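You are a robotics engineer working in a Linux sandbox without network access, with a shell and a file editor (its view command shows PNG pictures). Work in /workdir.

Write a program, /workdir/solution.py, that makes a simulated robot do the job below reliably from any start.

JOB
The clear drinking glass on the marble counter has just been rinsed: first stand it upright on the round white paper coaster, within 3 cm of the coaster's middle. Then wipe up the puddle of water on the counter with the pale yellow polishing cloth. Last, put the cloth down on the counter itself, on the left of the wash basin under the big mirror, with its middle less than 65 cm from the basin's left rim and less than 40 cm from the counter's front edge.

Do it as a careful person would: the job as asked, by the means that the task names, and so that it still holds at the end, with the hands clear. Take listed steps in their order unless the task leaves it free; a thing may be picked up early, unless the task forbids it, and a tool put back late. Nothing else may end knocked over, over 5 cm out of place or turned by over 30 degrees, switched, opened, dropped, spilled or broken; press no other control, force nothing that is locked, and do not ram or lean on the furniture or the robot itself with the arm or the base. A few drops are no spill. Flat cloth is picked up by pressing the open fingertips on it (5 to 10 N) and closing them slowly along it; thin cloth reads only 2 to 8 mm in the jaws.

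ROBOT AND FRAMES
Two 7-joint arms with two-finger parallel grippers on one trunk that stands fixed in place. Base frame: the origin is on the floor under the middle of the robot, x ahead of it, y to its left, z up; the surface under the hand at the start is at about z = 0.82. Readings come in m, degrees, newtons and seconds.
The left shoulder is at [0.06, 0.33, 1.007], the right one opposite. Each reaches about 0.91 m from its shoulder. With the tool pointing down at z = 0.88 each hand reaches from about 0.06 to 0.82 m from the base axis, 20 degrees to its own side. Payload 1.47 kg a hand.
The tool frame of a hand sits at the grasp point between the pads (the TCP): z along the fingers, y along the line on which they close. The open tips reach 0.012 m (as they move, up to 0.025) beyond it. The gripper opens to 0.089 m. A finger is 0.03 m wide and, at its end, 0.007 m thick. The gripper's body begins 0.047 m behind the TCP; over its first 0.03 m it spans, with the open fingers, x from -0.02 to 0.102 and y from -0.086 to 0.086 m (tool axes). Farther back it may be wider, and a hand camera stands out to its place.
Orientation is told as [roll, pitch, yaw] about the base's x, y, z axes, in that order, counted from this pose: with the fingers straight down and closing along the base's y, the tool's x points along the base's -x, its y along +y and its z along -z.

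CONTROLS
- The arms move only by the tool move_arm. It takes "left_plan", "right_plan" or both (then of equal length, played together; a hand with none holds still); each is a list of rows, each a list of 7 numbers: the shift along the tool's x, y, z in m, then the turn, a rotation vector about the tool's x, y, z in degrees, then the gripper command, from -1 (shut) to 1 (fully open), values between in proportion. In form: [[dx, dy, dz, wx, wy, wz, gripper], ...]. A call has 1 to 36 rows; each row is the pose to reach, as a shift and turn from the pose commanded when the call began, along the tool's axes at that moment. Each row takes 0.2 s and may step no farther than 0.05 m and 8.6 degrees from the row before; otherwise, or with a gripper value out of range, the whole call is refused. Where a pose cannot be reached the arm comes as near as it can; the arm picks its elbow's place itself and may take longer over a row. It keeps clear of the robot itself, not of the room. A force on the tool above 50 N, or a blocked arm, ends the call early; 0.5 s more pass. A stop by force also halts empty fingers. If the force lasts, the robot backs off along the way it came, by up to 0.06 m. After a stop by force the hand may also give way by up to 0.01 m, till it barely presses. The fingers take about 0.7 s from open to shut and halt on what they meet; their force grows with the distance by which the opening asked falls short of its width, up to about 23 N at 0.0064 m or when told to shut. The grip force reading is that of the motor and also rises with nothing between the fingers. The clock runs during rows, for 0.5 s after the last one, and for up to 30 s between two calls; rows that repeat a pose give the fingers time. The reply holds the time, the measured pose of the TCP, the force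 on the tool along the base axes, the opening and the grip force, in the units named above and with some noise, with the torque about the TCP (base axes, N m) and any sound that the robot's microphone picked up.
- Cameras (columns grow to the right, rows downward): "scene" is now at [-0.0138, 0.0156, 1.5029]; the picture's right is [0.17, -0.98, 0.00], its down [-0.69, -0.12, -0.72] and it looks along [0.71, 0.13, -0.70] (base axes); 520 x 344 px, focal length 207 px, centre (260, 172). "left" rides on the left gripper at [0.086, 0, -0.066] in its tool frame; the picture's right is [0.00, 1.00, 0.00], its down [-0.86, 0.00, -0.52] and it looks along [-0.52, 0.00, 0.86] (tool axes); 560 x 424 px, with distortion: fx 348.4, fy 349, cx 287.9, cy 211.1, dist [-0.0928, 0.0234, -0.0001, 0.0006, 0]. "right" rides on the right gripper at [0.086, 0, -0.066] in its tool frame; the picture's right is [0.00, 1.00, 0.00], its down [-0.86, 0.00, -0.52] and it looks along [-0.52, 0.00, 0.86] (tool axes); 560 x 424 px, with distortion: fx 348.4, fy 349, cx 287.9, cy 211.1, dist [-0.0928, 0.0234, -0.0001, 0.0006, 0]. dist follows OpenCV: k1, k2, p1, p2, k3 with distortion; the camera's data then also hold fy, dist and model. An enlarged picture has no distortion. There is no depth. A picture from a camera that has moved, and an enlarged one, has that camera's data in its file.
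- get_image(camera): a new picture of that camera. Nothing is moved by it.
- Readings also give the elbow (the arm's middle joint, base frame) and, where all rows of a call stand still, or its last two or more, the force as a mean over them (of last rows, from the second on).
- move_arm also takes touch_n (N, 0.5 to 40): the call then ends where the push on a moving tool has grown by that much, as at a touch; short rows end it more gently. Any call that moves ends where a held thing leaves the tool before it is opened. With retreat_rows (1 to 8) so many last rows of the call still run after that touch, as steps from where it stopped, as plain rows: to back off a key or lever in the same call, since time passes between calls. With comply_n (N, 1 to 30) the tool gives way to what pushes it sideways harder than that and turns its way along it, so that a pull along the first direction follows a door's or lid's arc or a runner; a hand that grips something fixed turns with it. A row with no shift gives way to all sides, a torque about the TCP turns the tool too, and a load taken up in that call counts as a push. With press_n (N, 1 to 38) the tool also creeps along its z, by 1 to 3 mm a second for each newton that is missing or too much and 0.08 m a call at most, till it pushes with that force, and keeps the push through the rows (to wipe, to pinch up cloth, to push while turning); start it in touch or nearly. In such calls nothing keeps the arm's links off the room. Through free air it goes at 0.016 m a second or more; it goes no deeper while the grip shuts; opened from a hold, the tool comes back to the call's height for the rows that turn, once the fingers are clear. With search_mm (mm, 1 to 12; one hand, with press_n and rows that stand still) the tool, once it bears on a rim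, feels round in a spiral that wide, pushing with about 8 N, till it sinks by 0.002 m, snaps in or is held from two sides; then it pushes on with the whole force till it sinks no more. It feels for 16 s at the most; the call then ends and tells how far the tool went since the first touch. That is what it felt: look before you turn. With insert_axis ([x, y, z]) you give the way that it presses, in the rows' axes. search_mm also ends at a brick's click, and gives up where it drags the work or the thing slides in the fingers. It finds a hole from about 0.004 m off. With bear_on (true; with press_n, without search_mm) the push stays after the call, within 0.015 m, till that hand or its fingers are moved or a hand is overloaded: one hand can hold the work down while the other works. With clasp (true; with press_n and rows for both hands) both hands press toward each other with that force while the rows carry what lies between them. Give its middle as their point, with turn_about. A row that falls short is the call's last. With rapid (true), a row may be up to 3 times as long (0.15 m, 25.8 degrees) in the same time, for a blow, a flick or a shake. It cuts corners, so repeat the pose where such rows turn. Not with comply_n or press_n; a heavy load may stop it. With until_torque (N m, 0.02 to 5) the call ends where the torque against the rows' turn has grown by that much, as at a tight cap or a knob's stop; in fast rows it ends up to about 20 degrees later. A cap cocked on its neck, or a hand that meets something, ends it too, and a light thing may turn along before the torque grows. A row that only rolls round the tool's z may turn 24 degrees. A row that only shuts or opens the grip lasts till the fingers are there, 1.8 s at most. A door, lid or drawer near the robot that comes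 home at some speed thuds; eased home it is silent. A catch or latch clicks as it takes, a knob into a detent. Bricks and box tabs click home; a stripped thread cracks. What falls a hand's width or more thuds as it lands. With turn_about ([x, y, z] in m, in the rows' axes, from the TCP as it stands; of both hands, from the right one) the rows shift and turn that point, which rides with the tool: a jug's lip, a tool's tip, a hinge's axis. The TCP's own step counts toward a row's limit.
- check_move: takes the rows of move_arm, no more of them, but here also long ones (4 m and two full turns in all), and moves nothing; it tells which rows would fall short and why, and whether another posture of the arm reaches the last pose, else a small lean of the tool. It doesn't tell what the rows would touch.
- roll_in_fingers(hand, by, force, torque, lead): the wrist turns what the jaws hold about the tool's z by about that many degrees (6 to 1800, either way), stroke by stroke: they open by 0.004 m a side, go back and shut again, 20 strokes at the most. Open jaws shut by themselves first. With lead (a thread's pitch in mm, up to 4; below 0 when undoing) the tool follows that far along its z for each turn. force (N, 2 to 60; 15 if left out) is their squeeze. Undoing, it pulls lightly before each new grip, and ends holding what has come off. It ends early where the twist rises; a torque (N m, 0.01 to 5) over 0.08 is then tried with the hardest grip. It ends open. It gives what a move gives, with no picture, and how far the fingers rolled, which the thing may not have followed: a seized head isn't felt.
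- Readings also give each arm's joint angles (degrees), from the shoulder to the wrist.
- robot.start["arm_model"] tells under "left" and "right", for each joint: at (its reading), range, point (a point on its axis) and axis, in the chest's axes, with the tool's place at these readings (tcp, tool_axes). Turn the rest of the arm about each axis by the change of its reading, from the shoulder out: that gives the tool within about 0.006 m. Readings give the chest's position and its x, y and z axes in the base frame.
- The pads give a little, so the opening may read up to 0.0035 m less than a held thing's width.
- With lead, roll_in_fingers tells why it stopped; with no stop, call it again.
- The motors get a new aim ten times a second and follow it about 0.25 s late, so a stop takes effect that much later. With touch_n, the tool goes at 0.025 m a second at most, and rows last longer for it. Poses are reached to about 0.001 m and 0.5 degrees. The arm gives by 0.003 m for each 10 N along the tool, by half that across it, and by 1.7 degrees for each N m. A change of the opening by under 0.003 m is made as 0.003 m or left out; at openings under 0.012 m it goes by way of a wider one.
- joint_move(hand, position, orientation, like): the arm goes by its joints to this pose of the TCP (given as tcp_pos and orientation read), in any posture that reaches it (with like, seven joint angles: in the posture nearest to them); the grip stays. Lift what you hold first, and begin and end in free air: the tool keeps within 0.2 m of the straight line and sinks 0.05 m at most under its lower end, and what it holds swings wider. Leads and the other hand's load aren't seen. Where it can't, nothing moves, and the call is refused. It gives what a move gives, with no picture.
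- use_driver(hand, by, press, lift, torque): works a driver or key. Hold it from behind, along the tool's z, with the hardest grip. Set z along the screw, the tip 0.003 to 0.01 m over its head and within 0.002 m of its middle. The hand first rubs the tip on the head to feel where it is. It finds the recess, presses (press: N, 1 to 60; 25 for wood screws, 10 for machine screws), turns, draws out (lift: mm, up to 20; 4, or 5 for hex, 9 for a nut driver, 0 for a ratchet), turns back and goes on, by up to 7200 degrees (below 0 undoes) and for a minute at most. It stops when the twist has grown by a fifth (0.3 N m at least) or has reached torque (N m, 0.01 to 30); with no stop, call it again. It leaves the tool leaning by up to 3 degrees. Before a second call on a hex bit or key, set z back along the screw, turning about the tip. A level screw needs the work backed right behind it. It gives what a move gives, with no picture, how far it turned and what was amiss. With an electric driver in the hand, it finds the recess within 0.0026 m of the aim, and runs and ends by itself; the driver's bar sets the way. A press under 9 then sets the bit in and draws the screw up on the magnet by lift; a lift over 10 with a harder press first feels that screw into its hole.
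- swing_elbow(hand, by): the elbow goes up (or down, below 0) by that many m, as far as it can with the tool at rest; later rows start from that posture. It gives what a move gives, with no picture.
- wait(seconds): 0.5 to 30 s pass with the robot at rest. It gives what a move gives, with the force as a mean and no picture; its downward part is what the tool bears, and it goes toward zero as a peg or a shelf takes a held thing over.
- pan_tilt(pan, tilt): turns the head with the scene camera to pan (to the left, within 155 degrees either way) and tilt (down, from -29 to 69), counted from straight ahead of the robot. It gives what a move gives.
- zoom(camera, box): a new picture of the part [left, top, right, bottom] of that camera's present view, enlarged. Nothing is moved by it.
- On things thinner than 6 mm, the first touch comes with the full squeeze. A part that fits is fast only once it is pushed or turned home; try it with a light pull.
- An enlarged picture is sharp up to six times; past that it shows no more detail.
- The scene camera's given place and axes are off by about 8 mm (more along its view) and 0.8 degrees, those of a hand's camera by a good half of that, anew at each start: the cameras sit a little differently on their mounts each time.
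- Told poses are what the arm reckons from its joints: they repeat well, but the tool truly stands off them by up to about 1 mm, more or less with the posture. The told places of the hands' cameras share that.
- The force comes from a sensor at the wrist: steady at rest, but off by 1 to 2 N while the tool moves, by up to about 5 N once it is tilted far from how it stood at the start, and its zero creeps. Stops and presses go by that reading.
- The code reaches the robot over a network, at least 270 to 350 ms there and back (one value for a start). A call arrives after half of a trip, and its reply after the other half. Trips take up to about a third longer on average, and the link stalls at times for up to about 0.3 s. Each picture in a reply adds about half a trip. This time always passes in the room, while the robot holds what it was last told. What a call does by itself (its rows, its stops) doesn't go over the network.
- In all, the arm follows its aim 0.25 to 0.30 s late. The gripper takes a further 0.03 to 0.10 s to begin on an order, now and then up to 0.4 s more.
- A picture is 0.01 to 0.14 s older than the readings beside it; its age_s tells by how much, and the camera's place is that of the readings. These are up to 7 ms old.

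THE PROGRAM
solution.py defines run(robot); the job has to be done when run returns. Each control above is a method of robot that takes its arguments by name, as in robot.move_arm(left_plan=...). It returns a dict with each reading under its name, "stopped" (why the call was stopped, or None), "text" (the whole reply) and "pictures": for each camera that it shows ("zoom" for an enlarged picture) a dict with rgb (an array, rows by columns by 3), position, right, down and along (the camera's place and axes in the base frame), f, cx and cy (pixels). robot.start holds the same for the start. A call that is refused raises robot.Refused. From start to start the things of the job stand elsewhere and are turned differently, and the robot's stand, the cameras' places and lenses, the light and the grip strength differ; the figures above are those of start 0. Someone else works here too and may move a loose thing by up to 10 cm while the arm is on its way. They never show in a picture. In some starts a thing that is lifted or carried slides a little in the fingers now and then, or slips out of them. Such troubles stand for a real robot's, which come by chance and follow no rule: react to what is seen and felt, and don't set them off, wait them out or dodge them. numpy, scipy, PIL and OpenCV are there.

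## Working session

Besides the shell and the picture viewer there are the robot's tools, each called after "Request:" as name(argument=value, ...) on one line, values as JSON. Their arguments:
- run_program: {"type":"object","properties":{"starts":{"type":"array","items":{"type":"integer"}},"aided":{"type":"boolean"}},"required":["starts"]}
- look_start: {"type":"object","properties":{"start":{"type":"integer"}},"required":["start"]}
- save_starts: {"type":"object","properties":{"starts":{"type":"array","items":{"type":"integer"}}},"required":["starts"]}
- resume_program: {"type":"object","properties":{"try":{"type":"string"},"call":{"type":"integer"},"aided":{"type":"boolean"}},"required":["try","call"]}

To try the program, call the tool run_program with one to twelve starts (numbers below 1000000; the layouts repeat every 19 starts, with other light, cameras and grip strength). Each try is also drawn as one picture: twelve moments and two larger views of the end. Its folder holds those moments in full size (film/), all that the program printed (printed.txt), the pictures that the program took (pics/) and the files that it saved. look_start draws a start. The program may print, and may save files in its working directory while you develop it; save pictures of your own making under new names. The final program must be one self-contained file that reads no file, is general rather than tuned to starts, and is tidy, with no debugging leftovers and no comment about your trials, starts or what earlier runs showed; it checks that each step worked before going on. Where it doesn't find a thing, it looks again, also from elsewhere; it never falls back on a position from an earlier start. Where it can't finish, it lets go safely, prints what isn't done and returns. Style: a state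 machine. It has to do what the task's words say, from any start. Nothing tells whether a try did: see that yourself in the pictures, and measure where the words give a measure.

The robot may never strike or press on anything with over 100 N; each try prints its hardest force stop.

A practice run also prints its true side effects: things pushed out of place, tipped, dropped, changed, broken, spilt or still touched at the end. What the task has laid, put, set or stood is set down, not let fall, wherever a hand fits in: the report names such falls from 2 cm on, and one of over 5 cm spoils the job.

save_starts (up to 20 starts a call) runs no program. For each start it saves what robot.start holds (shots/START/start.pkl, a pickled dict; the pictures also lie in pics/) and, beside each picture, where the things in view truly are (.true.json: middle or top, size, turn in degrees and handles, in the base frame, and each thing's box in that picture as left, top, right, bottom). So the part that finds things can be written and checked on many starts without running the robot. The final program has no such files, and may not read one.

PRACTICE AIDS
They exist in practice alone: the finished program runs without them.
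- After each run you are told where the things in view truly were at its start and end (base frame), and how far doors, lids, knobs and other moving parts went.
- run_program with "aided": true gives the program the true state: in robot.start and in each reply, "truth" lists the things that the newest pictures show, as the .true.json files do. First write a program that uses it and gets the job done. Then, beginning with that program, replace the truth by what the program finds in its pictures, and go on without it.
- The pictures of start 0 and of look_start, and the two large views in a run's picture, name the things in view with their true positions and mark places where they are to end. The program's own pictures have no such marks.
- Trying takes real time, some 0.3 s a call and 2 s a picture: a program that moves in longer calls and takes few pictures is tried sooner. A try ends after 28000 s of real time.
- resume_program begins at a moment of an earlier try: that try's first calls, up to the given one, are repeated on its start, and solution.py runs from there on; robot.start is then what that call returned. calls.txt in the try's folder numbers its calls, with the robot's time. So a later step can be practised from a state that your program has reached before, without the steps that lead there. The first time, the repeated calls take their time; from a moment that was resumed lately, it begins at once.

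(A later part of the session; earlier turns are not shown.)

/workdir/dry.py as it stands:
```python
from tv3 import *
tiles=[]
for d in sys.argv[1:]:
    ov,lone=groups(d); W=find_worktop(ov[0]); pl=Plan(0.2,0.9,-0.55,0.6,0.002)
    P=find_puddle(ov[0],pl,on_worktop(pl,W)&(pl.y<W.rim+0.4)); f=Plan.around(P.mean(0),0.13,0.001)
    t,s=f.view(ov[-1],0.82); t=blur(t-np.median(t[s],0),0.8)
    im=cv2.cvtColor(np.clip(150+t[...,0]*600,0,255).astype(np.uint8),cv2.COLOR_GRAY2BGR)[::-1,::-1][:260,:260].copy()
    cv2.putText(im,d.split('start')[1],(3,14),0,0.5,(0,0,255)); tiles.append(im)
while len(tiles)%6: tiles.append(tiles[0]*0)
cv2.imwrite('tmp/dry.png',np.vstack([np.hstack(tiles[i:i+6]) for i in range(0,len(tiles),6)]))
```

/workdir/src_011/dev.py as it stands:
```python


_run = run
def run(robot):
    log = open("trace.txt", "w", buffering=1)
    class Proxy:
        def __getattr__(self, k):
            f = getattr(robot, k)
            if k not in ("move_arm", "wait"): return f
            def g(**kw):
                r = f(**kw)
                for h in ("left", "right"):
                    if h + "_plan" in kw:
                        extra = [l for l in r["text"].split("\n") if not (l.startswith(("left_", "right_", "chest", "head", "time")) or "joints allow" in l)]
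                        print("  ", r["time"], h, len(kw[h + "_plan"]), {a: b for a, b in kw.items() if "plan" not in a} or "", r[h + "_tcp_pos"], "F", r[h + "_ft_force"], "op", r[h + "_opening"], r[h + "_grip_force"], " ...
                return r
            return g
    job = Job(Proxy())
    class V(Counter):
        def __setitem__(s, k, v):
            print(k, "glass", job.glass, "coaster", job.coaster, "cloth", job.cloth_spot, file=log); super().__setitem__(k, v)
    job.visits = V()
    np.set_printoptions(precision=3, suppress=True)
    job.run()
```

View /workdir/tmp/dry.png

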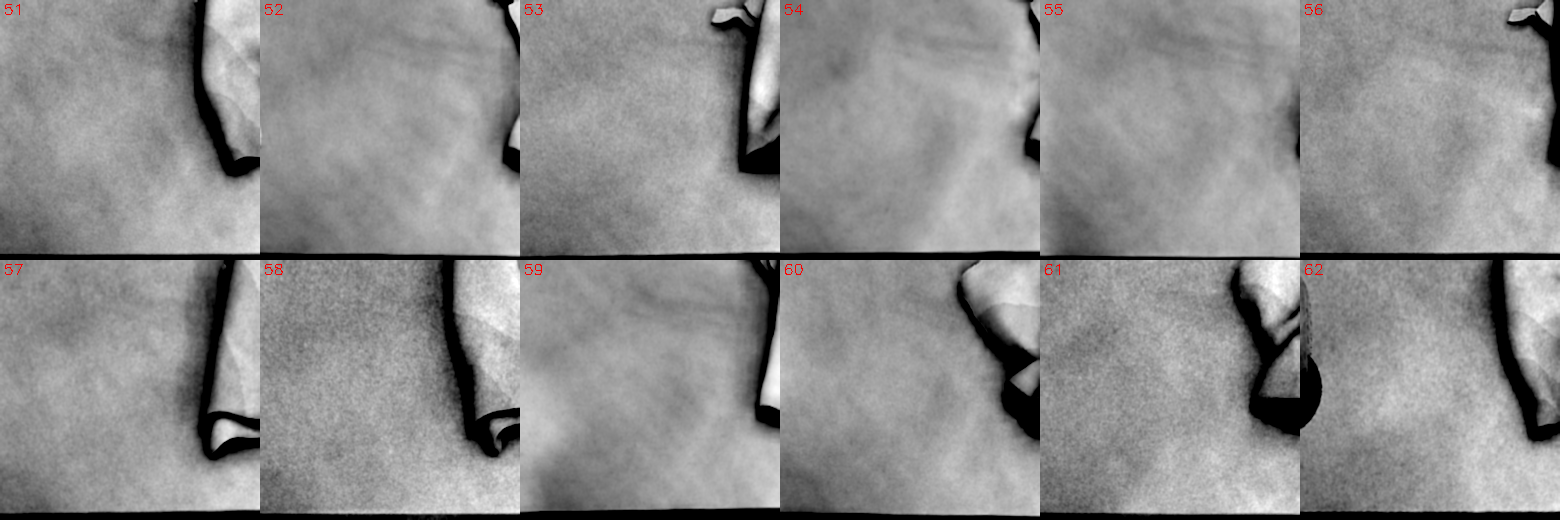

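View /workdir/runs/015_start62/film.png

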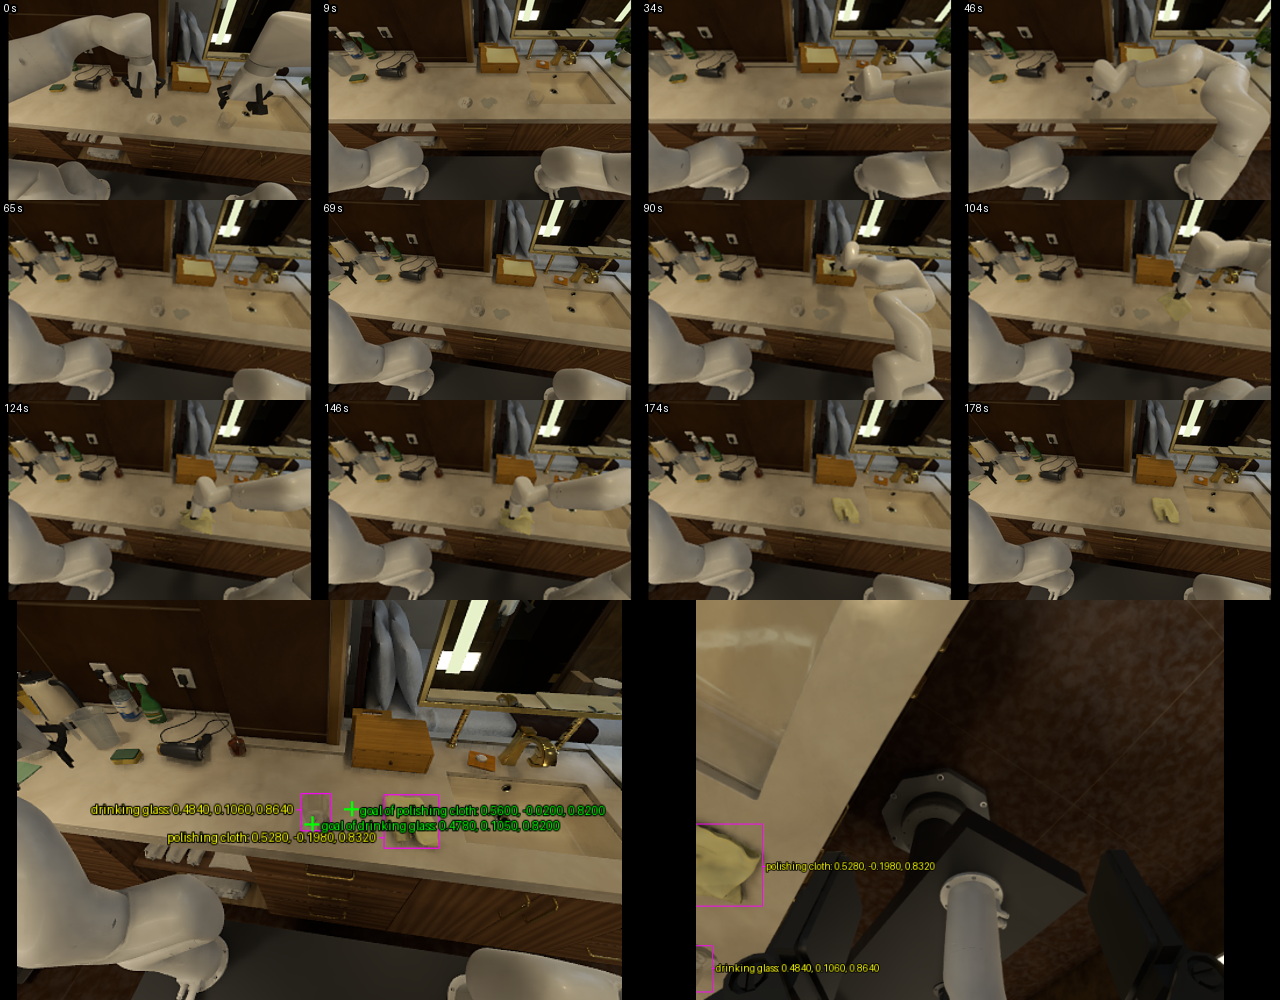

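View /workdir/runs/015_start62/pics/037_zoom.png

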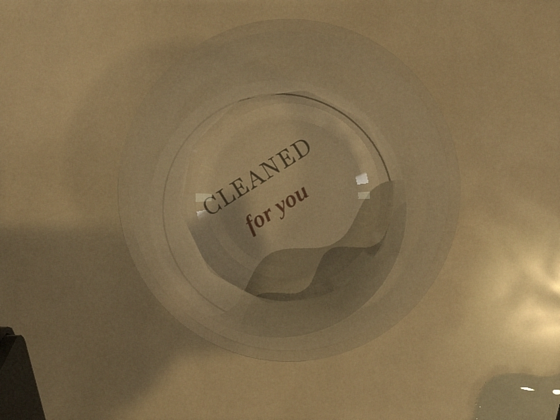

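Request:
run_program(starts=[1063,2164,3265,4366,5467,6568,7669,8770,9871,10972,120073,731174])

```text
start 1063: the program ran to its end; ended at 162 s after 75 calls; force stops 0; side effects: none; picture: runs/016_start1063/film.png
truly, at the start (base frame, m): drinking glass middle [0.398, -0.3, 0.864], turned -133.0 degrees; right coaster top [0.517, 0.281, 0.82], turned -137.0 degrees; polishing cloth middle [0.821, -0.158, 0.919], its own corners [[0.912, -0.051, 0.921], [0.914, -0.266, 0.921], [0.909, -0.271, 0.918], [0.949, -0.029, 0.918]], 54% lying open; wash counter top [0.51, -0.02, 0.82], turned -90.0 degrees; paper coaster middle [0.517, 0.281, 0.82], turned -158.0 degrees; bamboo box drawer middle [0.802, -0.146, 0.853], slid to 0.0 (shut 0.0, open 0.15)
truly, at the end (base frame, m): drinking glass middle [0.524, 0.283, 0.864], turned -76.0 degrees; right coaster top [0.517, 0.281, 0.82], turned -137.0 degrees; polishing cloth middle [0.477, -0.199, 0.834], its own corners [[0.552, -0.149, 0.823], [0.528, -0.214, 0.822], [0.528, -0.199, 0.826], [0.58, -0.13, 0.822]], 32% lying open; wash counter top [0.51, -0.02, 0.82], turned -90.0 degrees
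truly, parts that move: bamboo box drawer slides from 0 (shut) to 150 (open) mm: 0 at the start, 0 to 0 on the way, 0 at the end; top supply drawer slides from 0 (shut) to 360 (open) mm: 0 at the start, 0 to 0 on the way, 0 at the end; mirror light button slides from 0 (shut) to 4 (open) mm: -0 at the start, -0 to -0 on the way, -0 at the end; middle supply drawer slides from 0 (shut) to 360 (open) mm: 0 at the start, 0 to 0 on the way, 0 at the end
After wiping, 2% of the puddle's outline shows.
The cloth lies 0.17 m from the rim and 0.18 m from the edge.
All done.

start 2164: the program ran to its end; ended at 161 s after 78 calls; force stops 0; side effects: none; picture: runs/016_start2164/film.png
truly, at the start (base frame, m): drinking glass middle [0.547, -0.148, 0.864], turned 54.0 degrees; right coaster top [0.63, 0.323, 0.82], turned -2.0 degrees; polishing cloth middle [0.821, -0.058, 0.919], its own corners [[0.912, 0.049, 0.921], [0.914, -0.165, 0.921], [0.909, -0.17, 0.918], [0.949, 0.072, 0.918]], 54% lying open; wash counter top [0.51, 0.08, 0.82], turned -90.0 degrees; paper coaster middle [0.63, 0.323, 0.82], turned -23.0 degrees; bamboo box drawer middle [0.802, -0.045, 0.853], slid to 0.0 (shut 0.0, open 0.15)
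truly, at the end (base frame, m): drinking glass middle [0.637, 0.325, 0.864], turned 98.0 degrees; right coaster top [0.63, 0.323, 0.82], turned -2.0 degrees; polishing cloth middle [0.478, -0.124, 0.835], its own corners [[0.574, -0.081, 0.832], [0.538, -0.132, 0.821], [0.541, -0.112, 0.822], [0.606, -0.069, 0.822]], 24% lying open; wash counter top [0.51, 0.08, 0.82], turned -90.0 degrees
truly, parts that move: bamboo box drawer slides from 0 (shut) to 150 (open) mm: 0 at the start, 0 to 0 on the way, 0 at the end; top supply drawer slides from 0 (shut) to 360 (open) mm: 0 at the start, 0 to 0 on the way, 0 at the end; mirror light button slides from 0 (shut) to 4 (open) mm: -0 at the start, -0 to -0 on the way, -0 at the end; middle supply drawer slides from 0 (shut) to 360 (open) mm: 0 at the start, 0 to 0 on the way, 0 at the end
The glass is not under the hand; looking again.
After wiping, 1% of the puddle's outline shows.
The cloth lies 0.15 m from the rim and 0.19 m from the edge.
All done.

start 3265: the program ran to its end; ended at 176 s after 81 calls; force stops 0; side effects: none; picture: runs/016_start3265/film.png
truly, at the start (base frame, m): drinking glass middle [0.484, -0.196, 0.864], turned -73.0 degrees; right coaster top [0.71, 0.301, 0.82], turned -66.0 degrees; polishing cloth middle [0.821, -0.158, 0.919], its own corners [[0.912, -0.051, 0.921], [0.914, -0.266, 0.921], [0.909, -0.271, 0.918], [0.949, -0.029, 0.918]], 54% lying open; wash counter top [0.51, -0.02, 0.82], turned -90.0 degrees
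truly, at the end (base frame, m): drinking glass middle [0.715, 0.303, 0.864], turned -24.0 degrees; right coaster top [0.71, 0.301, 0.82], turned -66.0 degrees; polishing cloth middle [0.479, -0.19, 0.834], its own corners [[0.559, -0.141, 0.826], [0.543, -0.201, 0.823], [0.532, -0.196, 0.822], [0.547, -0.126, 0.822]], 32% lying open; wash counter top [0.51, -0.02, 0.82], turned -90.0 degrees
truly, parts that move: mirror light button slides from 0 (shut) to 4 (open) mm: -0 at the start, -0 to -0 on the way, -0 at the end; bamboo box drawer slides from 0 (shut) to 150 (open) mm: 0 at the start, 0 to 0 on the way, 0 at the end; top supply drawer slides from 0 (shut) to 360 (open) mm: 0 at the start, 0 to 0 on the way, 0 at the end; middle supply drawer slides from 0 (shut) to 360 (open) mm: 0 at the start, 0 to 0 on the way, 0 at the end
The glass is not under the hand; looking again.
After wiping, 0% of the puddle's outline shows.
The cloth lies 0.18 m from the rim and 0.18 m from the edge.
All done.

start 4366: the program ran to its end; ended at 176 s after 80 calls; force stops 0; side effects: none; picture: runs/016_start4366/film.png
truly, at the start (base frame, m): drinking glass middle [0.682, -0.114, 0.864], turned 97.0 degrees; right coaster top [0.704, 0.296, 0.82], turned 146.0 degrees; polishing cloth middle [0.871, -0.108, 0.919], its own corners [[0.962, -0.001, 0.921], [0.964, -0.216, 0.921], [0.959, -0.221, 0.918], [0.999, 0.021, 0.918]], 54% lying open; wash counter top [0.56, 0.03, 0.82], turned -90.0 degrees
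truly, at the end (base frame, m): drinking glass middle [0.709, 0.298, 0.864], turned 134.0 degrees; right coaster top [0.704, 0.296, 0.82], turned 146.0 degrees; polishing cloth middle [0.506, -0.106, 0.835], its own corners [[0.588, -0.101, 0.824], [0.551, -0.185, 0.826], [0.549, -0.177, 0.822], [0.612, -0.092, 0.823]], 22% lying open; wash counter top [0.56, 0.03, 0.82], turned -90.0 degrees
truly, parts that move: top supply drawer slides from 0 (shut) to 360 (open) mm: 0 at the start, 0 to 0 on the way, 0 at the end; mirror light button slides from 0 (shut) to 4 (open) mm: -0 at the start, -0 to -0 on the way, -0 at the end; bamboo box drawer slides from 0 (shut) to 150 (open) mm: 0 at the start, 0 to 0 on the way, 0 at the end; middle supply drawer slides from 0 (shut) to 360 (open) mm: 0 at the start, 0 to 0 on the way, 0 at the end
The glass is not under the hand; looking again.
After wiping, 0% of the puddle's outline shows.
The cloth lies 0.21 m from the rim and 0.17 m from the edge.
All done.

start 5467: the program ran to its end; ended at 167 s after 74 calls; force stops 0; side effects: none; picture: runs/016_start5467/film.png
truly, at the start (base frame, m): drinking glass middle [0.482, -0.221, 0.864], turned -105.0 degrees; right coaster top [0.47, 0.176, 0.82], turned -144.0 degrees; polishing cloth middle [0.871, -0.108, 0.919], its own corners [[0.962, -0.001, 0.921], [0.964, -0.216, 0.921], [0.959, -0.221, 0.918], [0.999, 0.021, 0.918]], 54% lying open; wash counter top [0.56, 0.03, 0.82], turned -90.0 degrees; paper coaster middle [0.47, 0.176, 0.82], turned -165.0 degrees; top supply drawer middle [0.564, 0.09, 0.643], slid to 0.0 (shut 0.0, open 0.36)
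truly, at the end (base frame, m): drinking glass middle [0.473, 0.182, 0.864], turned -64.0 degrees; right coaster top [0.47, 0.176, 0.82], turned -144.0 degrees; polishing cloth middle [0.523, -0.178, 0.835], its own corners [[0.6, -0.141, 0.826], [0.582, -0.175, 0.822], [0.579, -0.156, 0.822], [0.625, -0.107, 0.822]], 21% lying open; wash counter top [0.56, 0.03, 0.82], turned -90.0 degrees
truly, parts that move: top supply drawer slides from 0 (shut) to 360 (open) mm: 0 at the start, 0 to 0 on the way, 0 at the end; bamboo box drawer slides from 0 (shut) to 150 (open) mm: 0 at the start, 0 to 0 on the way, 0 at the end; mirror light button slides from 0 (shut) to 4 (open) mm: -0 at the start, -0 to -0 on the way, -0 at the end; middle supply drawer slides from 0 (shut) to 360 (open) mm: 0 at the start, 0 to 0 on the way, 0 at the end
After wiping, 0% of the puddle's outline shows.
The cloth lies 0.14 m from the rim and 0.18 m from the edge.
All done.

start 6568: the program ran to its end; ended at 170 s after 75 calls; force stops 0; side effects: none; picture: runs/016_start6568/film.png
truly, at the start (base frame, m): drinking glass middle [0.464, -0.141, 0.864], turned 109.0 degrees; right coaster top [0.607, 0.341, 0.82], turned -108.0 degrees; polishing cloth middle [0.771, -0.058, 0.919], its own corners [[0.862, 0.049, 0.921], [0.864, -0.166, 0.921], [0.859, -0.171, 0.918], [0.899, 0.071, 0.918]], 54% lying open; wash counter top [0.46, 0.08, 0.82], turned -90.0 degrees; paper coaster middle [0.607, 0.341, 0.82], turned -128.0 degrees; top supply drawer middle [0.464, 0.14, 0.643], slid to 0.0 (shut 0.0, open 0.36)
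truly, at the end (base frame, m): drinking glass middle [0.61, 0.344, 0.864], turned 166.0 degrees; right coaster top [0.607, 0.341, 0.82], turned -107.0 degrees; polishing cloth middle [0.432, -0.131, 0.835], its own corners [[0.507, -0.078, 0.824], [0.483, -0.125, 0.821], [0.482, -0.108, 0.822], [0.528, -0.052, 0.822]], 23% lying open; wash counter top [0.46, 0.08, 0.82], turned -90.0 degrees
truly, parts that move: top supply drawer slides from 0 (shut) to 360 (open) mm: 0 at the start, 0 to 0 on the way, 0 at the end; mirror light button slides from 0 (shut) to 4 (open) mm: -0 at the start, -0 to -0 on the way, -0 at the end; bamboo box drawer slides from 0 (shut) to 150 (open) mm: 0 at the start, 0 to 0 on the way, 0 at the end; middle supply drawer slides from 0 (shut) to 360 (open) mm: 0 at the start, 0 to 0 on the way, 0 at the end
After wiping, 0% of the puddle's outline shows.
The cloth lies 0.14 m from the rim and 0.18 m from the edge.
All done.

start 7669: the program ran to its end; ended at 208 s after 99 calls; force stops 0; side effects: none; picture: runs/016_start7669/film.png
truly, at the start (base frame, m): drinking glass middle [0.478, -0.045, 0.864], turned -104.0 degrees; right coaster top [0.622, 0.179, 0.82], turned -161.0 degrees; polishing cloth middle [0.771, -0.058, 0.919], its own corners [[0.862, 0.049, 0.921], [0.864, -0.166, 0.921], [0.859, -0.171, 0.918], [0.899, 0.071, 0.918]], 54% lying open; wash counter top [0.46, 0.08, 0.82], turned -90.0 degrees; paper coaster middle [0.622, 0.179, 0.82], turned 178.0 degrees; top supply drawer middle [0.464, 0.14, 0.643], slid to 0.0 (shut 0.0, open 0.36)
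truly, at the end (base frame, m): drinking glass middle [0.63, 0.177, 0.864], turned -55.0 degrees; right coaster top [0.622, 0.179, 0.82], turned -161.0 degrees; polishing cloth middle [0.434, -0.089, 0.837], its own corners [[0.524, -0.007, 0.822], [0.481, -0.133, 0.822], [0.454, -0.102, 0.826], [0.525, -0.086, 0.822]], 28% lying open; wash counter top [0.46, 0.08, 0.82], turned -90.0 degrees
truly, parts that move: top supply drawer slides from 0 (shut) to 360 (open) mm: 0 at the start, 0 to 0 on the way, 0 at the end; bamboo box drawer slides from 0 (shut) to 150 (open) mm: 0 at the start, 0 to 0 on the way, 0 at the end; mirror light button slides from 0 (shut) to 4 (open) mm: -0 at the start, -0 to -0 on the way, -0 at the end; middle supply drawer slides from 0 (shut) to 360 (open) mm: 0 at the start, 0 to 0 on the way, 0 at the end
grasp_glass: the glass does not hang in the fingers
After wiping, 0% of the puddle's outline shows.
The cloth lies 0.17 m from the rim and 0.18 m from the edge.
All done.

start 8770: the program ran to its end; ended at 174 s after 75 calls; force stops 0; side effects: none; picture: runs/016_start8770/film.png
truly, at the start (base frame, m): drinking glass middle [0.636, 0.018, 0.864], turned -87.0 degrees; right coaster top [0.509, 0.301, 0.82], turned -23.0 degrees; polishing cloth middle [0.871, -0.158, 0.919], its own corners [[0.962, -0.051, 0.921], [0.964, -0.266, 0.921], [0.959, -0.271, 0.918], [0.999, -0.029, 0.918]], 54% lying open; wash counter top [0.56, -0.02, 0.82], turned -90.0 degrees; paper coaster middle [0.509, 0.301, 0.82], turned -44.0 degrees
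truly, at the end (base frame, m): drinking glass middle [0.514, 0.304, 0.864], turned -60.0 degrees; right coaster top [0.509, 0.301, 0.82], turned -23.0 degrees; polishing cloth middle [0.524, -0.239, 0.835], its own corners [[0.597, -0.183, 0.828], [0.579, -0.262, 0.822], [0.591, -0.225, 0.822], [0.611, -0.153, 0.822]], 21% lying open; wash counter top [0.56, -0.02, 0.82], turned -90.0 degrees
truly, parts that move: top supply drawer slides from 0 (shut) to 360 (open) mm: 0 at the start, 0 to 0 on the way, 0 at the end; bamboo box drawer slides from 0 (shut) to 150 (open) mm: 0 at the start, 0 to 0 on the way, 0 at the end; mirror light button slides from 0 (shut) to 4 (open) mm: -0 at the start, -0 to -0 on the way, -0 at the end; middle supply drawer slides from 0 (shut) to 360 (open) mm: 0 at the start, 0 to 0 on the way, 0 at the end
After wiping, 3% of the puddle's outline shows.
The cloth lies 0.14 m from the rim and 0.19 m from the edge.
All done.

start 9871: the program ran to its end; ended at 166 s after 72 calls; force stops 0; side effects: none; picture: runs/016_start9871/film.png
truly, at the start (base frame, m): drinking glass middle [0.696, -0.071, 0.864], turned 56.0 degrees; right coaster top [0.668, 0.082, 0.82], turned 149.0 degrees; polishing cloth middle [0.871, -0.158, 0.919], its own corners [[0.962, -0.051, 0.921], [0.964, -0.265, 0.921], [0.959, -0.27, 0.918], [0.999, -0.028, 0.918]], 54% lying open; wash counter top [0.56, -0.02, 0.82], turned -90.0 degrees; paper coaster middle [0.668, 0.082, 0.82], turned 128.0 degrees
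truly, at the end (base frame, m): drinking glass middle [0.67, 0.085, 0.864], turned 75.0 degrees; right coaster top [0.668, 0.082, 0.82], turned 149.0 degrees; polishing cloth middle [0.52, -0.19, 0.833], its own corners [[0.587, -0.132, 0.822], [0.593, -0.223, 0.822], [0.594, -0.215, 0.827], [0.636, -0.19, 0.823]], 31% lying open; wash counter top [0.56, -0.02, 0.82], turned -90.0 degrees
truly, parts that move: bamboo box drawer slides from 0 (shut) to 150 (open) mm: 0 at the start, 0 to 0 on the way, 0 at the end; top supply drawer slides from 0 (shut) to 360 (open) mm: 0 at the start, 0 to 0 on the way, 0 at the end; middle supply drawer slides from 0 (shut) to 360 (open) mm: 0 at the start, 0 to 0 on the way, 0 at the end
After wiping, 1% of the puddle's outline shows.
The cloth lies 0.18 m from the rim and 0.18 m from the edge.
All done.

start 10972: the program ran to its end; ended at 171 s after 78 calls; force stops 0; side effects: none; picture: runs/016_start10972/film.png
truly, at the start (base frame, m): drinking glass middle [0.656, -0.221, 0.864], turned -85.0 degrees; right coaster top [0.454, 0.167, 0.82], turned -7.0 degrees; polishing cloth middle [0.871, -0.108, 0.919], its own corners [[0.962, -0.001, 0.921], [0.964, -0.216, 0.921], [0.959, -0.221, 0.918], [0.999, 0.021, 0.918]], 54% lying open; wash counter top [0.56, 0.03, 0.82], turned -90.0 degrees; paper coaster middle [0.454, 0.167, 0.82], turned -28.0 degrees; top supply drawer middle [0.564, 0.09, 0.643], slid to 0.0 (shut 0.0, open 0.36)
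truly, at the end (base frame, m): drinking glass middle [0.456, 0.166, 0.864], turned -50.0 degrees; right coaster top [0.454, 0.167, 0.82], turned -7.0 degrees; polishing cloth middle [0.526, -0.139, 0.833], its own corners [[0.601, -0.082, 0.822], [0.588, -0.176, 0.827], [0.578, -0.164, 0.822], [0.642, -0.143, 0.822]], 34% lying open; wash counter top [0.56, 0.03, 0.82], turned -90.0 degrees
truly, parts that move: top supply drawer slides from 0 (shut) to 360 (open) mm: 0 at the start, 0 to 0 on the way, 0 at the end; bamboo box drawer slides from 0 (shut) to 150 (open) mm: 0 at the start, 0 to 0 on the way, 0 at the end; mirror light button slides from 0 (shut) to 4 (open) mm: -0 at the start, -0 to -0 on the way, -0 at the end; middle supply drawer slides from 0 (shut) to 360 (open) mm: 0 at the start, 0 to 0 on the way, 0 at the end
The glass is not under the hand; looking again.
After wiping, 1% of the puddle's outline shows.
The cloth lies 0.17 m from the rim and 0.18 m from the edge.
All done.

start 120073: the program ran to its end; ended at 159 s after 73 calls; force stops 0; side effects: none; picture: runs/016_start120073/film.png
truly, at the start (base frame, m): drinking glass middle [0.478, -0.045, 0.864], turned -104.0 degrees; right coaster top [0.622, 0.179, 0.82], turned -161.0 degrees; polishing cloth middle [0.771, -0.058, 0.919], its own corners [[0.862, 0.049, 0.921], [0.864, -0.166, 0.921], [0.859, -0.171, 0.918], [0.899, 0.071, 0.918]], 54% lying open; wash counter top [0.46, 0.08, 0.82], turned -90.0 degrees; paper coaster middle [0.622, 0.179, 0.82], turned 178.0 degrees; bamboo box drawer middle [0.752, -0.046, 0.853], slid to 0.0 (shut 0.0, open 0.15); bamboo box middle [0.789, -0.046, 0.868], turned -90.0 degrees; soap dish middle [0.775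, -0.305, 0.826], turned -108.0 degrees; guest soap middle [0.784, -0.303, 0.835], turned -60.0 degrees; top supply drawer middle [0.464, 0.14, 0.643], slid to 0.0 (shut 0.0, open 0.36)
truly, at the end (base frame, m): drinking glass middle [0.627, 0.179, 0.864], turned -71.0 degrees; right coaster top [0.622, 0.179, 0.82], turned -161.0 degrees; polishing cloth middle [0.426, -0.083, 0.834], its own corners [[0.534, -0.05, 0.825], [0.474, -0.115, 0.821], [0.461, -0.109, 0.822], [0.547, -0.025, 0.822]], 26% lying open; wash counter top [0.46, 0.08, 0.82], turned -90.0 degrees
truly, parts that move: bamboo box drawer slides from 0 (shut) to 150 (open) mm: 0 at the start, 0 to 0 on the way, 0 at the end; top supply drawer slides from 0 (shut) to 360 (open) mm: 0 at the start, 0 to 0 on the way, 0 at the end; mirror light button slides from 0 (shut) to 4 (open) mm: -0 at the start, -0 to -0 on the way, -0 at the end; middle supply drawer slides from 0 (shut) to 360 (open) mm: 0 at the start, 0 to 0 on the way, 0 at the end
After wiping, 3% of the puddle's outline shows.
The cloth lies 0.19 m from the rim and 0.18 m from the edge.
All done.

start 731174: the program ran to its end; ended at 167 s after 75 calls; force stops 0; side effects: none; picture: runs/016_start731174/film.png
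truly, at the start (base frame, m): drinking glass middle [0.484, -0.196, 0.864], turned -73.0 degrees; right coaster top [0.71, 0.301, 0.82], turned -66.0 degrees; polishing cloth middle [0.821, -0.158, 0.919], its own corners [[0.912, -0.051, 0.921], [0.914, -0.266, 0.921], [0.909, -0.271, 0.918], [0.949, -0.029, 0.918]], 54% lying open; wash counter top [0.51, -0.02, 0.82], turned -90.0 degrees; paper coaster middle [0.71, 0.301, 0.82], turned -87.0 degrees
truly, at the end (base frame, m): drinking glass middle [0.711, 0.298, 0.864], turned -24.0 degrees; right coaster top [0.71, 0.301, 0.82], turned -66.0 degrees; polishing cloth middle [0.477, -0.211, 0.837], its own corners [[0.532, -0.145, 0.827], [0.548, -0.228, 0.823], [0.545, -0.213, 0.822], [0.539, -0.116, 0.822]], 24% lying open; wash counter top [0.51, -0.02, 0.82], turned -90.0 degrees
truly, parts that move: mirror light button slides from 0 (shut) to 4 (open) mm: -0 at the start, -0 to -0 on the way, -0 at the end; bamboo box drawer slides from 0 (shut) to 150 (open) mm: 0 at the start, 0 to 0 on the way, 0 at the end; top supply drawer slides from 0 (shut) to 360 (open) mm: 0 at the start, 0 to 0 on the way, 0 at the end; middle supply drawer slides from 0 (shut) to 360 (open) mm: 0 at the start, 0 to 0 on the way, 0 at the end
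After wiping, 2% of the puddle's outline shows.
The cloth lies 0.16 m from the rim and 0.18 m from the edge.
All done.
```

```bash
cd /workdir && cut -c1-260 runs/016_start7669/calls.txt | sed -n 1,70p; ls runs/016_start7669/pics | grep png | tr '\n' ' '
```

```text
1 7.7 s move_arm
2 9.2 s pan_tilt
3 9.5 s get_image
4 10.0 s zoom
5 10.4 s zoom
6 10.9 s zoom
7 11.3 s zoom
8 11.8 s zoom
9 12.3 s zoom
10 18.1 s move_arm
11 18.4 s get_image
12 20.7 s move_arm
13 21.1 s get_image
14 22.9 s move_arm
15 23.2 s get_image
16 27.6 s move_arm
17 29.6 s move_arm
18 31.0 s move_arm
19 32.7 s move_arm
20 34.1 s wait
21 37.2 s move_arm
22 38.8 s move_arm
23 40.3 s pan_tilt
24 45.0 s move_arm
25 45.3 s get_image
26 45.8 s zoom
27 46.3 s zoom
28 46.7 s zoom
29 47.2 s zoom
30 47.7 s zoom
31 48.2 s zoom
32 53.6 s move_arm
33 54.0 s get_image
34 56.4 s move_arm
35 56.8 s get_image
36 58.6 s move_arm
37 58.9 s get_image
38 63.4 s move_arm
39 65.4 s move_arm
40 66.9 s move_arm
41 68.6 s move_arm
42 70.5 s move_arm
43 72.3 s move_arm
44 74.2 s move_arm
45 74.5 s get_image
46 76.3 s move_arm
47 78.8 s move_arm
48 80.4 s move_arm
49 81.8 s move_arm
50 82.1 s get_image
51 82.6 s zoom
52 86.8 s move_arm
53 87.1 s get_image
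54 87.6 s zoom
55 88.0 s zoom
56 88.4 s zoom
57 88.9 s zoom
58 89.3 s zoom
59 89.8 s zoom
60 94.6 s move_arm
61 95.0 s get_image
62 98.8 s move_arm
63 99.2 s get_image
64 102.5 s move_arm
65 102.8 s get_image
66 105.8 s move_arm
67 107.5 s move_arm
68 112.0 s move_arm
69 113.6 s move_arm
70 116.8 s move_arm
000_left.png 000_right.png 000_scene.png 004_scene.png 005_zoom.png 006_zoom.png 007_zoom.png 008_zoom.png 009_zoom.png 010_zoom.png 013_left.png 015_left.png 017_left.png 031_scene.png 032_zoom.png 033_zoom.png 034_zoom.png 035_zoom.png 036_zoom.png 037_zoom.png 040_left.png 042_left.png 044_left.png 055_left.png 062_left.png 063_zoom.png 066_scene.png 067_zoom.png 068_zoom.png 069_zoom.png 070_zoom.png 071_zoom.png 072_zoom.png 075_right.png 077_right.png 080_right.png 103_zoom.png 111_scene.png 112_zoom.png 113_zoom.png 114_zoom.png 115_zoom.png 116_zoom.png 117_zoom.png 119_right.png 120_zoom.png 
```

View /workdir/runs/016_start7669/film.png

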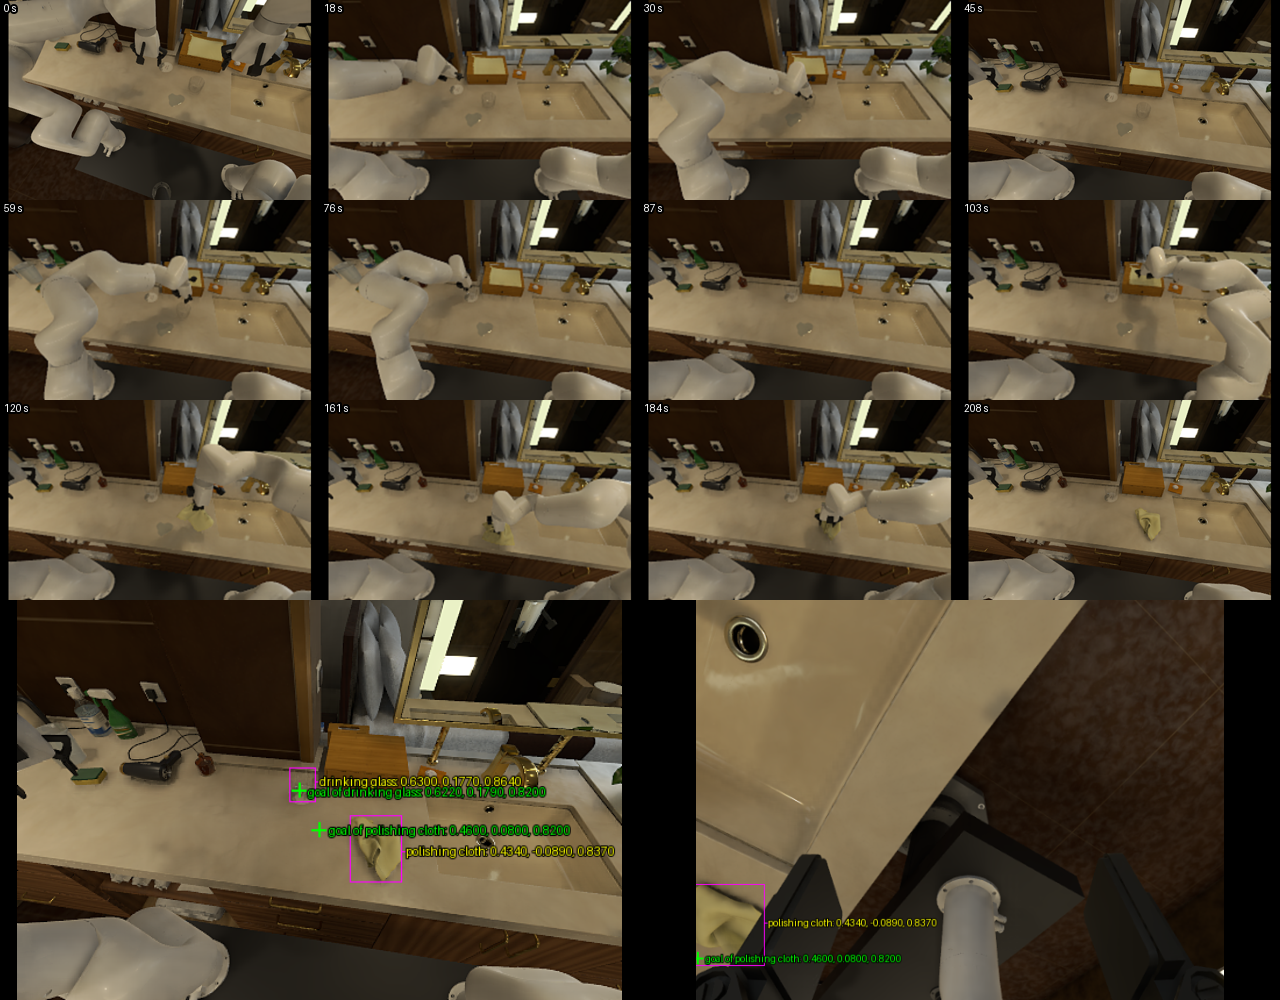

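```bash
cd /workdir && python3 dry.py runs/016_* && cat mont.py src/dev.py build.sh
```

```text
import sys, cv2, numpy as np
def montage(ims, cols, scale=1.0, labels=None):
    ims=[cv2.resize(i,None,fx=scale,fy=scale,interpolation=cv2.INTER_AREA if scale<1 else cv2.INTER_CUBIC) for i in ims]
    ims=[i if i.ndim==3 else cv2.cvtColor(i,cv2.COLOR_GRAY2BGR) for i in ims]
    h=max(i.shape[0] for i in ims); w=max(i.shape[1] for i in ims)
    rows=(len(ims)+cols-1)//cols
    out=np.zeros((rows*h,cols*w,3),np.uint8)
    for k,i in enumerate(ims):
        r,c=divmod(k,cols); out[r*h:r*h+i.shape[0],c*w:c*w+i.shape[1]]=i
        if labels: cv2.putText(out,str(labels[k]),(c*w+4,r*h+16),cv2.FONT_HERSHEY_SIMPLEX,0.5,(0,255,0),1)
    return out
if __name__=='__main__':
    out,cols,scale=sys.argv[1],int(sys.argv[2]),float(sys.argv[3])
    fs=sys.argv[4:]
    cv2.imwrite(out,montage([cv2.imread(f) for f in fs],cols,scale,[f[-28:] for f in fs]))


_run = run
def run(robot):
    import os, glob
    log = open("trace.txt", "w", buffering=1)
    fault = ""
    for f in sorted(glob.glob("/workdir/tmp/faults/*")):
        try:
            fault = open(f).read().strip(); os.remove(f); break
        except OSError as e:
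            print("fault file", e); fault = ""
    if fault: print("DEV FAULT:", fault)
    faults = set(fault.split())
    class Proxy:
        def __getattr__(self, k):
            f = getattr(robot, k)
            if k not in ("move_arm", "wait"): return f
            def g(**kw):
                r = f(**kw)
                for h in ("left", "right"):
                    if h + "_plan" in kw:
                        extra = [l for l in r["text"].split("\n") if not (l.startswith(("left_", "right_", "chest", "head", "time")) or "joints allow" in l)]
                        print("  ", r["time"], h, len(kw[h + "_plan"]), {a: b for a, b in kw.items() if "plan" not in a} or "", r[h + "_tcp_pos"], "F", r[h + "_ft_force"], "op", r[h + "_opening"], r[h + "_grip_force"], "q", [round(q) for q in r[h + "_joint angles"]], " ".join(extra)[:150], file=log)
                return r
            return g
    job = Job(Proxy())
    def take(name):
        if name in faults:
            faults.discard(name); print("DEV: injecting", name); return True
    def drop(grip=0.0, up=0.0):
        job.arm.move(grip=grip, rows=3, hold=3)
        if up: job.arm.move(job.arm.position + [0, 0, up])
        job.arm.move(grip=-1.0, rows=2, hold=2)
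    cur = {}
    class V(Counter):
        def __setitem__(s, k, v):
            print(k, "glass", job.glass, "coaster", job.coaster, "cloth", job.cloth_spot, file=log); super().__setitem__(k, v)
            cur["state"] = k; cur["n"] = 0
            if k == "carry_glass" and take("coaster_moved"): job.coaster = job.coaster + [-0.05, -0.085]
            if k == "carry_glass" and take("coaster_moved2"): job.coaster = job.coaster + [-0.08, 0.05]
            if k == "set_glass" and take("glass_off"): job.arm.move(job.arm.position + [-0.02, 0.015, 0])
            if k == "sight_glass" and take("glass_unseen"): job.glass_guesses = []
            if k == "sight_coaster" and take("coaster_unseen"): job.coaster = None
            if k == "pinch_cloth" and take("cloth_moved"):
                job.cloth_view = [{**p, "position": np.array(p["position"]) + [0, 0.07, 0]} for p in job.cloth_view[0]], job.cloth_view[1]
                job.cloth_spot = job.cloth_spot + [0, 0.07, 0]
            if k == "wipe" and take("half_wipe"):
                real = job.puddle; path = job.stroke_path
                job.stroke_path = lambda h, m: [p + [0.06, 0] for p in path(h, 0)[-2:]]
            if k == "wipe" and take("cloth_slip_midway"):
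                job.arm.move(job.arm.position + [-0.11, 0, -0.03]); drop()
            if k == "wipe" and take("cloth_slip_midway2"):
                job.arm.move(job.arm.position + [-0.06, 0, 0]); drop()
            if k == "survey" and take("relay"):
                pm = job.left.pinch_margin; job.left.pinch_margin = lambda g, t: pm(g, t) if g[1] > -0.02 else -0.05
            if k == "wipe" and take("blind_wipe"):
                path = job.stroke_path; job.stroke_path = lambda h, m: [p + [0.075, 0] for p in path(h, 0)[-2:]]
                job.check_dry = lambda: (job.arm.move(at(job.arm.position, 0.97)), job.done(PUDDLE), vars(job).pop("check_dry"), vars(job).pop("stroke_path"), job.next_step())[-1]
            if k == "grasp_glass":
                for name, off in (("rim_hit", (0, 0.028)), ("miss_out", (0, 0.06)), ("miss_tangent", (0.018, 0))):
                    if take(name):
                        for arm in (job.left, job.right):
                            def move(position=None, angles=None, *a, arm=arm, off=off, **kw):
                                if kw.get("touch_n") == 5:
                                    position = position + at(off[0] * direction(angles[0]) + off[1] * direction(angles[0] + 90), 0)
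                                    del job.left.move, job.right.move
                                return Arm.move(arm, position, angles, *a, **kw)
                            arm.move = move
                        break
            if k == "review" and take("review_changed"): job.wet_pictures = [{**p, "position": p["position"] + [0, 0.01, 0]} for p in job.wet_pictures]
            if k == "check_dry" and "stroke_path" in vars(job): del job.stroke_path
    job.visits = V()
    fg, fc = job.feel_glass, job.feel_cloth
    def feel_glass():
        cur["n"] += 1
        if cur["state"] == "carry_glass" and cur["n"] == 1 and take("glass_slip"): drop(-0.5)
        fg()
    def feel_cloth():
        cur["n"] += 1
        if take("cloth_slip_%s_%d" % (cur["state"], cur["n"])): drop(0.0, 0.05 if job.arm.position[2] < 0.96 else 0)
        fc()
    job.feel_glass, job.feel_cloth = feel_glass, feel_cloth
    np.set_printoptions(precision=3, suppress=True)
    job.run()
cd /workdir; if [ "$1" = final ]; then cat src/a_vision.py src/b_job.py > solution.py; else cat src/a_vision.py src/b_job.py src/dev.py > solution.py; fi; python3 -c "import solution"; wc -l solution.py
```

```bash
cd /workdir && cp solution.py tmp/final_016.py && md5sum solution.py && cat > solution.py <<'E'
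def run(robot):
    r = robot.start
    print(r["text"])
E
```

```text
1603b390fe2f4fdb980e296ae8c0658e  solution.py
```

View /workdir/tmp/dry.png

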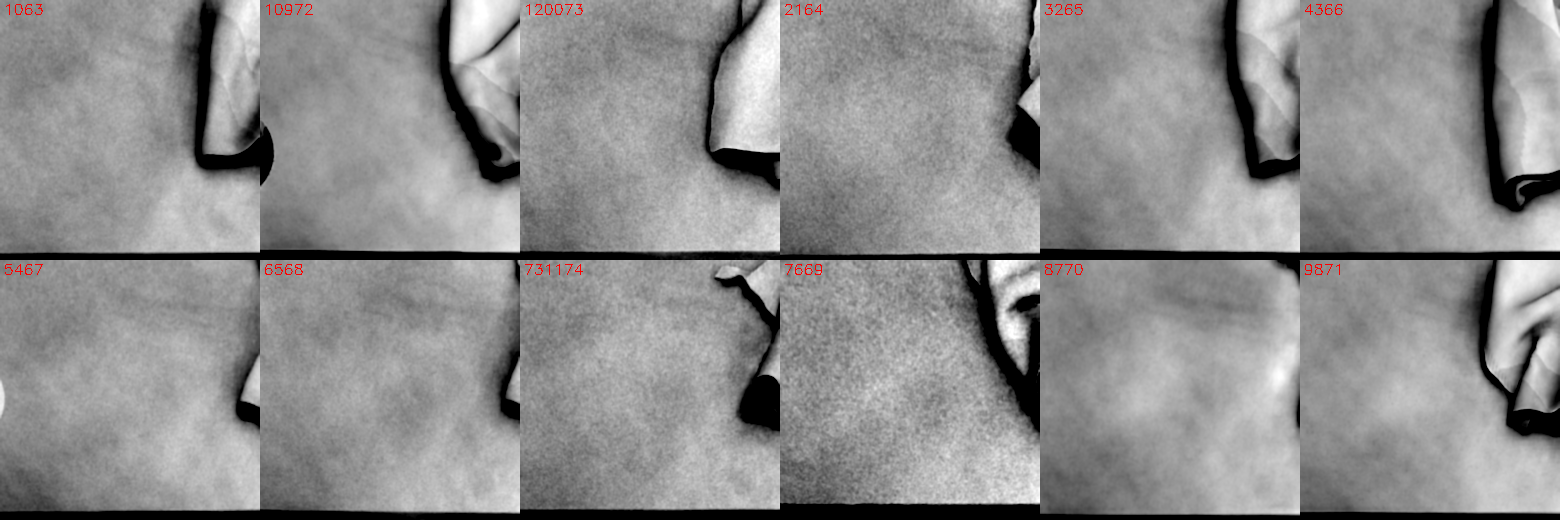

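Request:
resume_program(try="016_start7669", call=14)

```text
start 7669: the program ran to its end; ended at 23 s after 0 calls; force stops 0; side effects: none; picture: runs/017_start7669/film.png
truly, at the start (base frame, m): drinking glass middle [0.478, -0.045, 0.864], turned -104.0 degrees; right coaster top [0.622, 0.179, 0.82], turned -161.0 degrees; polishing cloth middle [0.771, -0.058, 0.919], its own corners [[0.862, 0.049, 0.921], [0.864, -0.166, 0.921], [0.859, -0.171, 0.918], [0.899, 0.071, 0.918]], 54% lying open; wash counter top [0.46, 0.08, 0.82], turned -90.0 degrees; paper coaster middle [0.622, 0.179, 0.82], turned 178.0 degrees; top supply drawer middle [0.464, 0.14, 0.643], slid to 0.0 (shut 0.0, open 0.36)
truly, at the end (base frame, m): drinking glass middle [0.478, -0.045, 0.864], turned -104.0 degrees; right coaster top [0.622, 0.179, 0.82], turned -161.0 degrees; polishing cloth middle [0.771, -0.058, 0.919], its own corners [[0.862, 0.049, 0.921], [0.864, -0.166, 0.921], [0.859, -0.171, 0.918], [0.899, 0.071, 0.918]], 54% lying open; wash counter top [0.46, 0.08, 0.82], turned -90.0 degrees; paper coaster middle [0.622, 0.179, 0.82], turned 178.0 degrees; bamboo box drawer middle [0.752, -0.046, 0.853], slid to 0.0 (shut 0.0, open 0.15); bamboo box middle [0.789, -0.046, 0.868], turned -90.0 degrees; top supply drawer middle [0.464, 0.14, 0.643], slid to 0.0 (shut 0.0, open 0.36); soap dish middle [0.775, -0.305, 0.826], turned -108.0 degrees; guest soap middle [0.784, -0.303, 0.835], turned -60.0 degrees; bamboo tissue holder middle [0.939, 0.033, 0.875], turned -90.0 degrees
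truly, parts that move: top supply drawer slides from 0 (shut) to 360 (open) mm: 0 at the start, 0 to 0 on the way, 0 at the end; bamboo box drawer slides from 0 (shut) to 150 (open) mm: 0 at the start, 0 to 0 on the way, 0 at the end
time: 22.9
left_tcp_pos: [0.5083, -0.0166, 0.9593]
left_orientation: [0.1, 14.7, 138.1]
left_ft_force: [-0.2, 0.4, 0.1]
left_wrist_torque: [-0.06, -0.02, -0.01]
left_opening: 0.0484
left_grip_force: 0.1
left_joint angles: [51.2, 9.2, -14.5, 112.0, 5.1, 44.5, -7.9]
left_elbow: [0.1309, 0.2628, 1.2879]
right_tcp_pos: [0.2999, -0.6699, 1.1304]
right_orientation: [-0.1, -0.1, 125.1]
right_ft_force: [-0.1, -0.2, 0.0]
right_wrist_torque: [0.02, -0.02, 0.0]
right_opening: 0.0888
right_grip_force: 0.1
right_joint angles: [-15.6, -13.3, -33.4, 101.5, -7.2, 89.8, 6.6]
right_elbow: [0.0282, -0.351, 1.302]
left joints allow a turn about the tool's z of: [170.0, -190.0]
chest position: [0.0001, -0.0001, 1.0072]
chest axes: [[1.0, 0.0, 0.0], [0.0, 1.0, 0.0], [0.0, 0.0, 1.0]]
head pan, tilt: [0.0, 51.9]
```

Request:
resume_program(try="016_start7669", call=18)

```text
start 7669: the program ran to its end; ended at 31 s after 0 calls; force stops 0; side effects: glass is still touched; picture: runs/018_start7669/film.png
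truly, at the start (base frame, m): drinking glass middle [0.478, -0.045, 0.864], turned -104.0 degrees; right coaster top [0.622, 0.179, 0.82], turned -161.0 degrees; polishing cloth middle [0.771, -0.058, 0.919], its own corners [[0.862, 0.049, 0.921], [0.864, -0.166, 0.921], [0.859, -0.171, 0.918], [0.899, 0.071, 0.918]], 54% lying open; wash counter top [0.46, 0.08, 0.82], turned -90.0 degrees; paper coaster middle [0.622, 0.179, 0.82], turned 178.0 degrees; top supply drawer middle [0.464, 0.14, 0.643], slid to 0.0 (shut 0.0, open 0.36)
truly, at the end (base frame, m): drinking glass middle [0.483, -0.055, 0.864], turned -89.0 degrees; right coaster top [0.622, 0.179, 0.82], turned -161.0 degrees; polishing cloth middle [0.771, -0.058, 0.919], its own corners [[0.862, 0.049, 0.921], [0.864, -0.166, 0.921], [0.859, -0.171, 0.918], [0.899, 0.071, 0.918]], 54% lying open; wash counter top [0.46, 0.08, 0.82], turned -90.0 degrees; paper coaster middle [0.622, 0.179, 0.82], turned 178.0 degrees; bamboo box drawer middle [0.752, -0.046, 0.853], slid to 0.0 (shut 0.0, open 0.15); top supply drawer middle [0.464, 0.14, 0.643], slid to 0.0 (shut 0.0, open 0.36); bamboo box middle [0.789, -0.046, 0.868], turned -90.0 degrees; soap dish middle [0.775, -0.305, 0.826], turned -108.0 degrees; guest soap middle [0.784, -0.303, 0.835], turned -60.0 degrees; bamboo tissue holder middle [0.939, 0.033, 0.875], turned -90.0 degrees
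truly, parts that move: top supply drawer slides from 0 (shut) to 360 (open) mm: 0 at the start, 0 to 0 on the way, 0 at the end; bamboo box drawer slides from 0 (shut) to 150 (open) mm: 0 at the start, 0 to 0 on the way, 0 at the end
time: 31.0
left_tcp_pos: [0.508, -0.0249, 0.8793]
left_orientation: [0.4, 15.1, 137.6]
left_ft_force: [-0.7, -1.2, 0.9]
left_mean force: [-0.82, -0.42, 0.78]
left_wrist_torque: [-0.29, 0.07, -0.03]
left_opening: 0.008
left_grip_force: 22.5
left_joint angles: [49.6, 16.2, -12.0, 116.9, 8.9, 32.4, -10.8]
left_elbow: [0.153, 0.2371, 1.274]
right_tcp_pos: [0.2999, -0.6701, 1.1303]
right_orientation: [-0.1, -0.1, 125.1]
right_ft_force: [-0.1, 0.0, 0.1]
right_mean force: [0.01, 0.07, 0.11]
right_wrist_torque: [0.0, -0.02, -0.01]
right_opening: 0.0888
right_grip_force: 0.1
right_joint angles: [-15.6, -13.3, -33.5, 101.4, -7.2, 89.8, 6.6]
right_elbow: [0.0291, -0.351, 1.3021]
left joints allow a turn about the tool's z of: [210.0, -220.0]
chest position: [0.0001, -0.0001, 1.0072]
chest axes: [[1.0, 0.0, 0.0], [0.0, 1.0, 0.0], [0.0, 0.0, 1.0]]
head pan, tilt: [0.0, 51.9]
```

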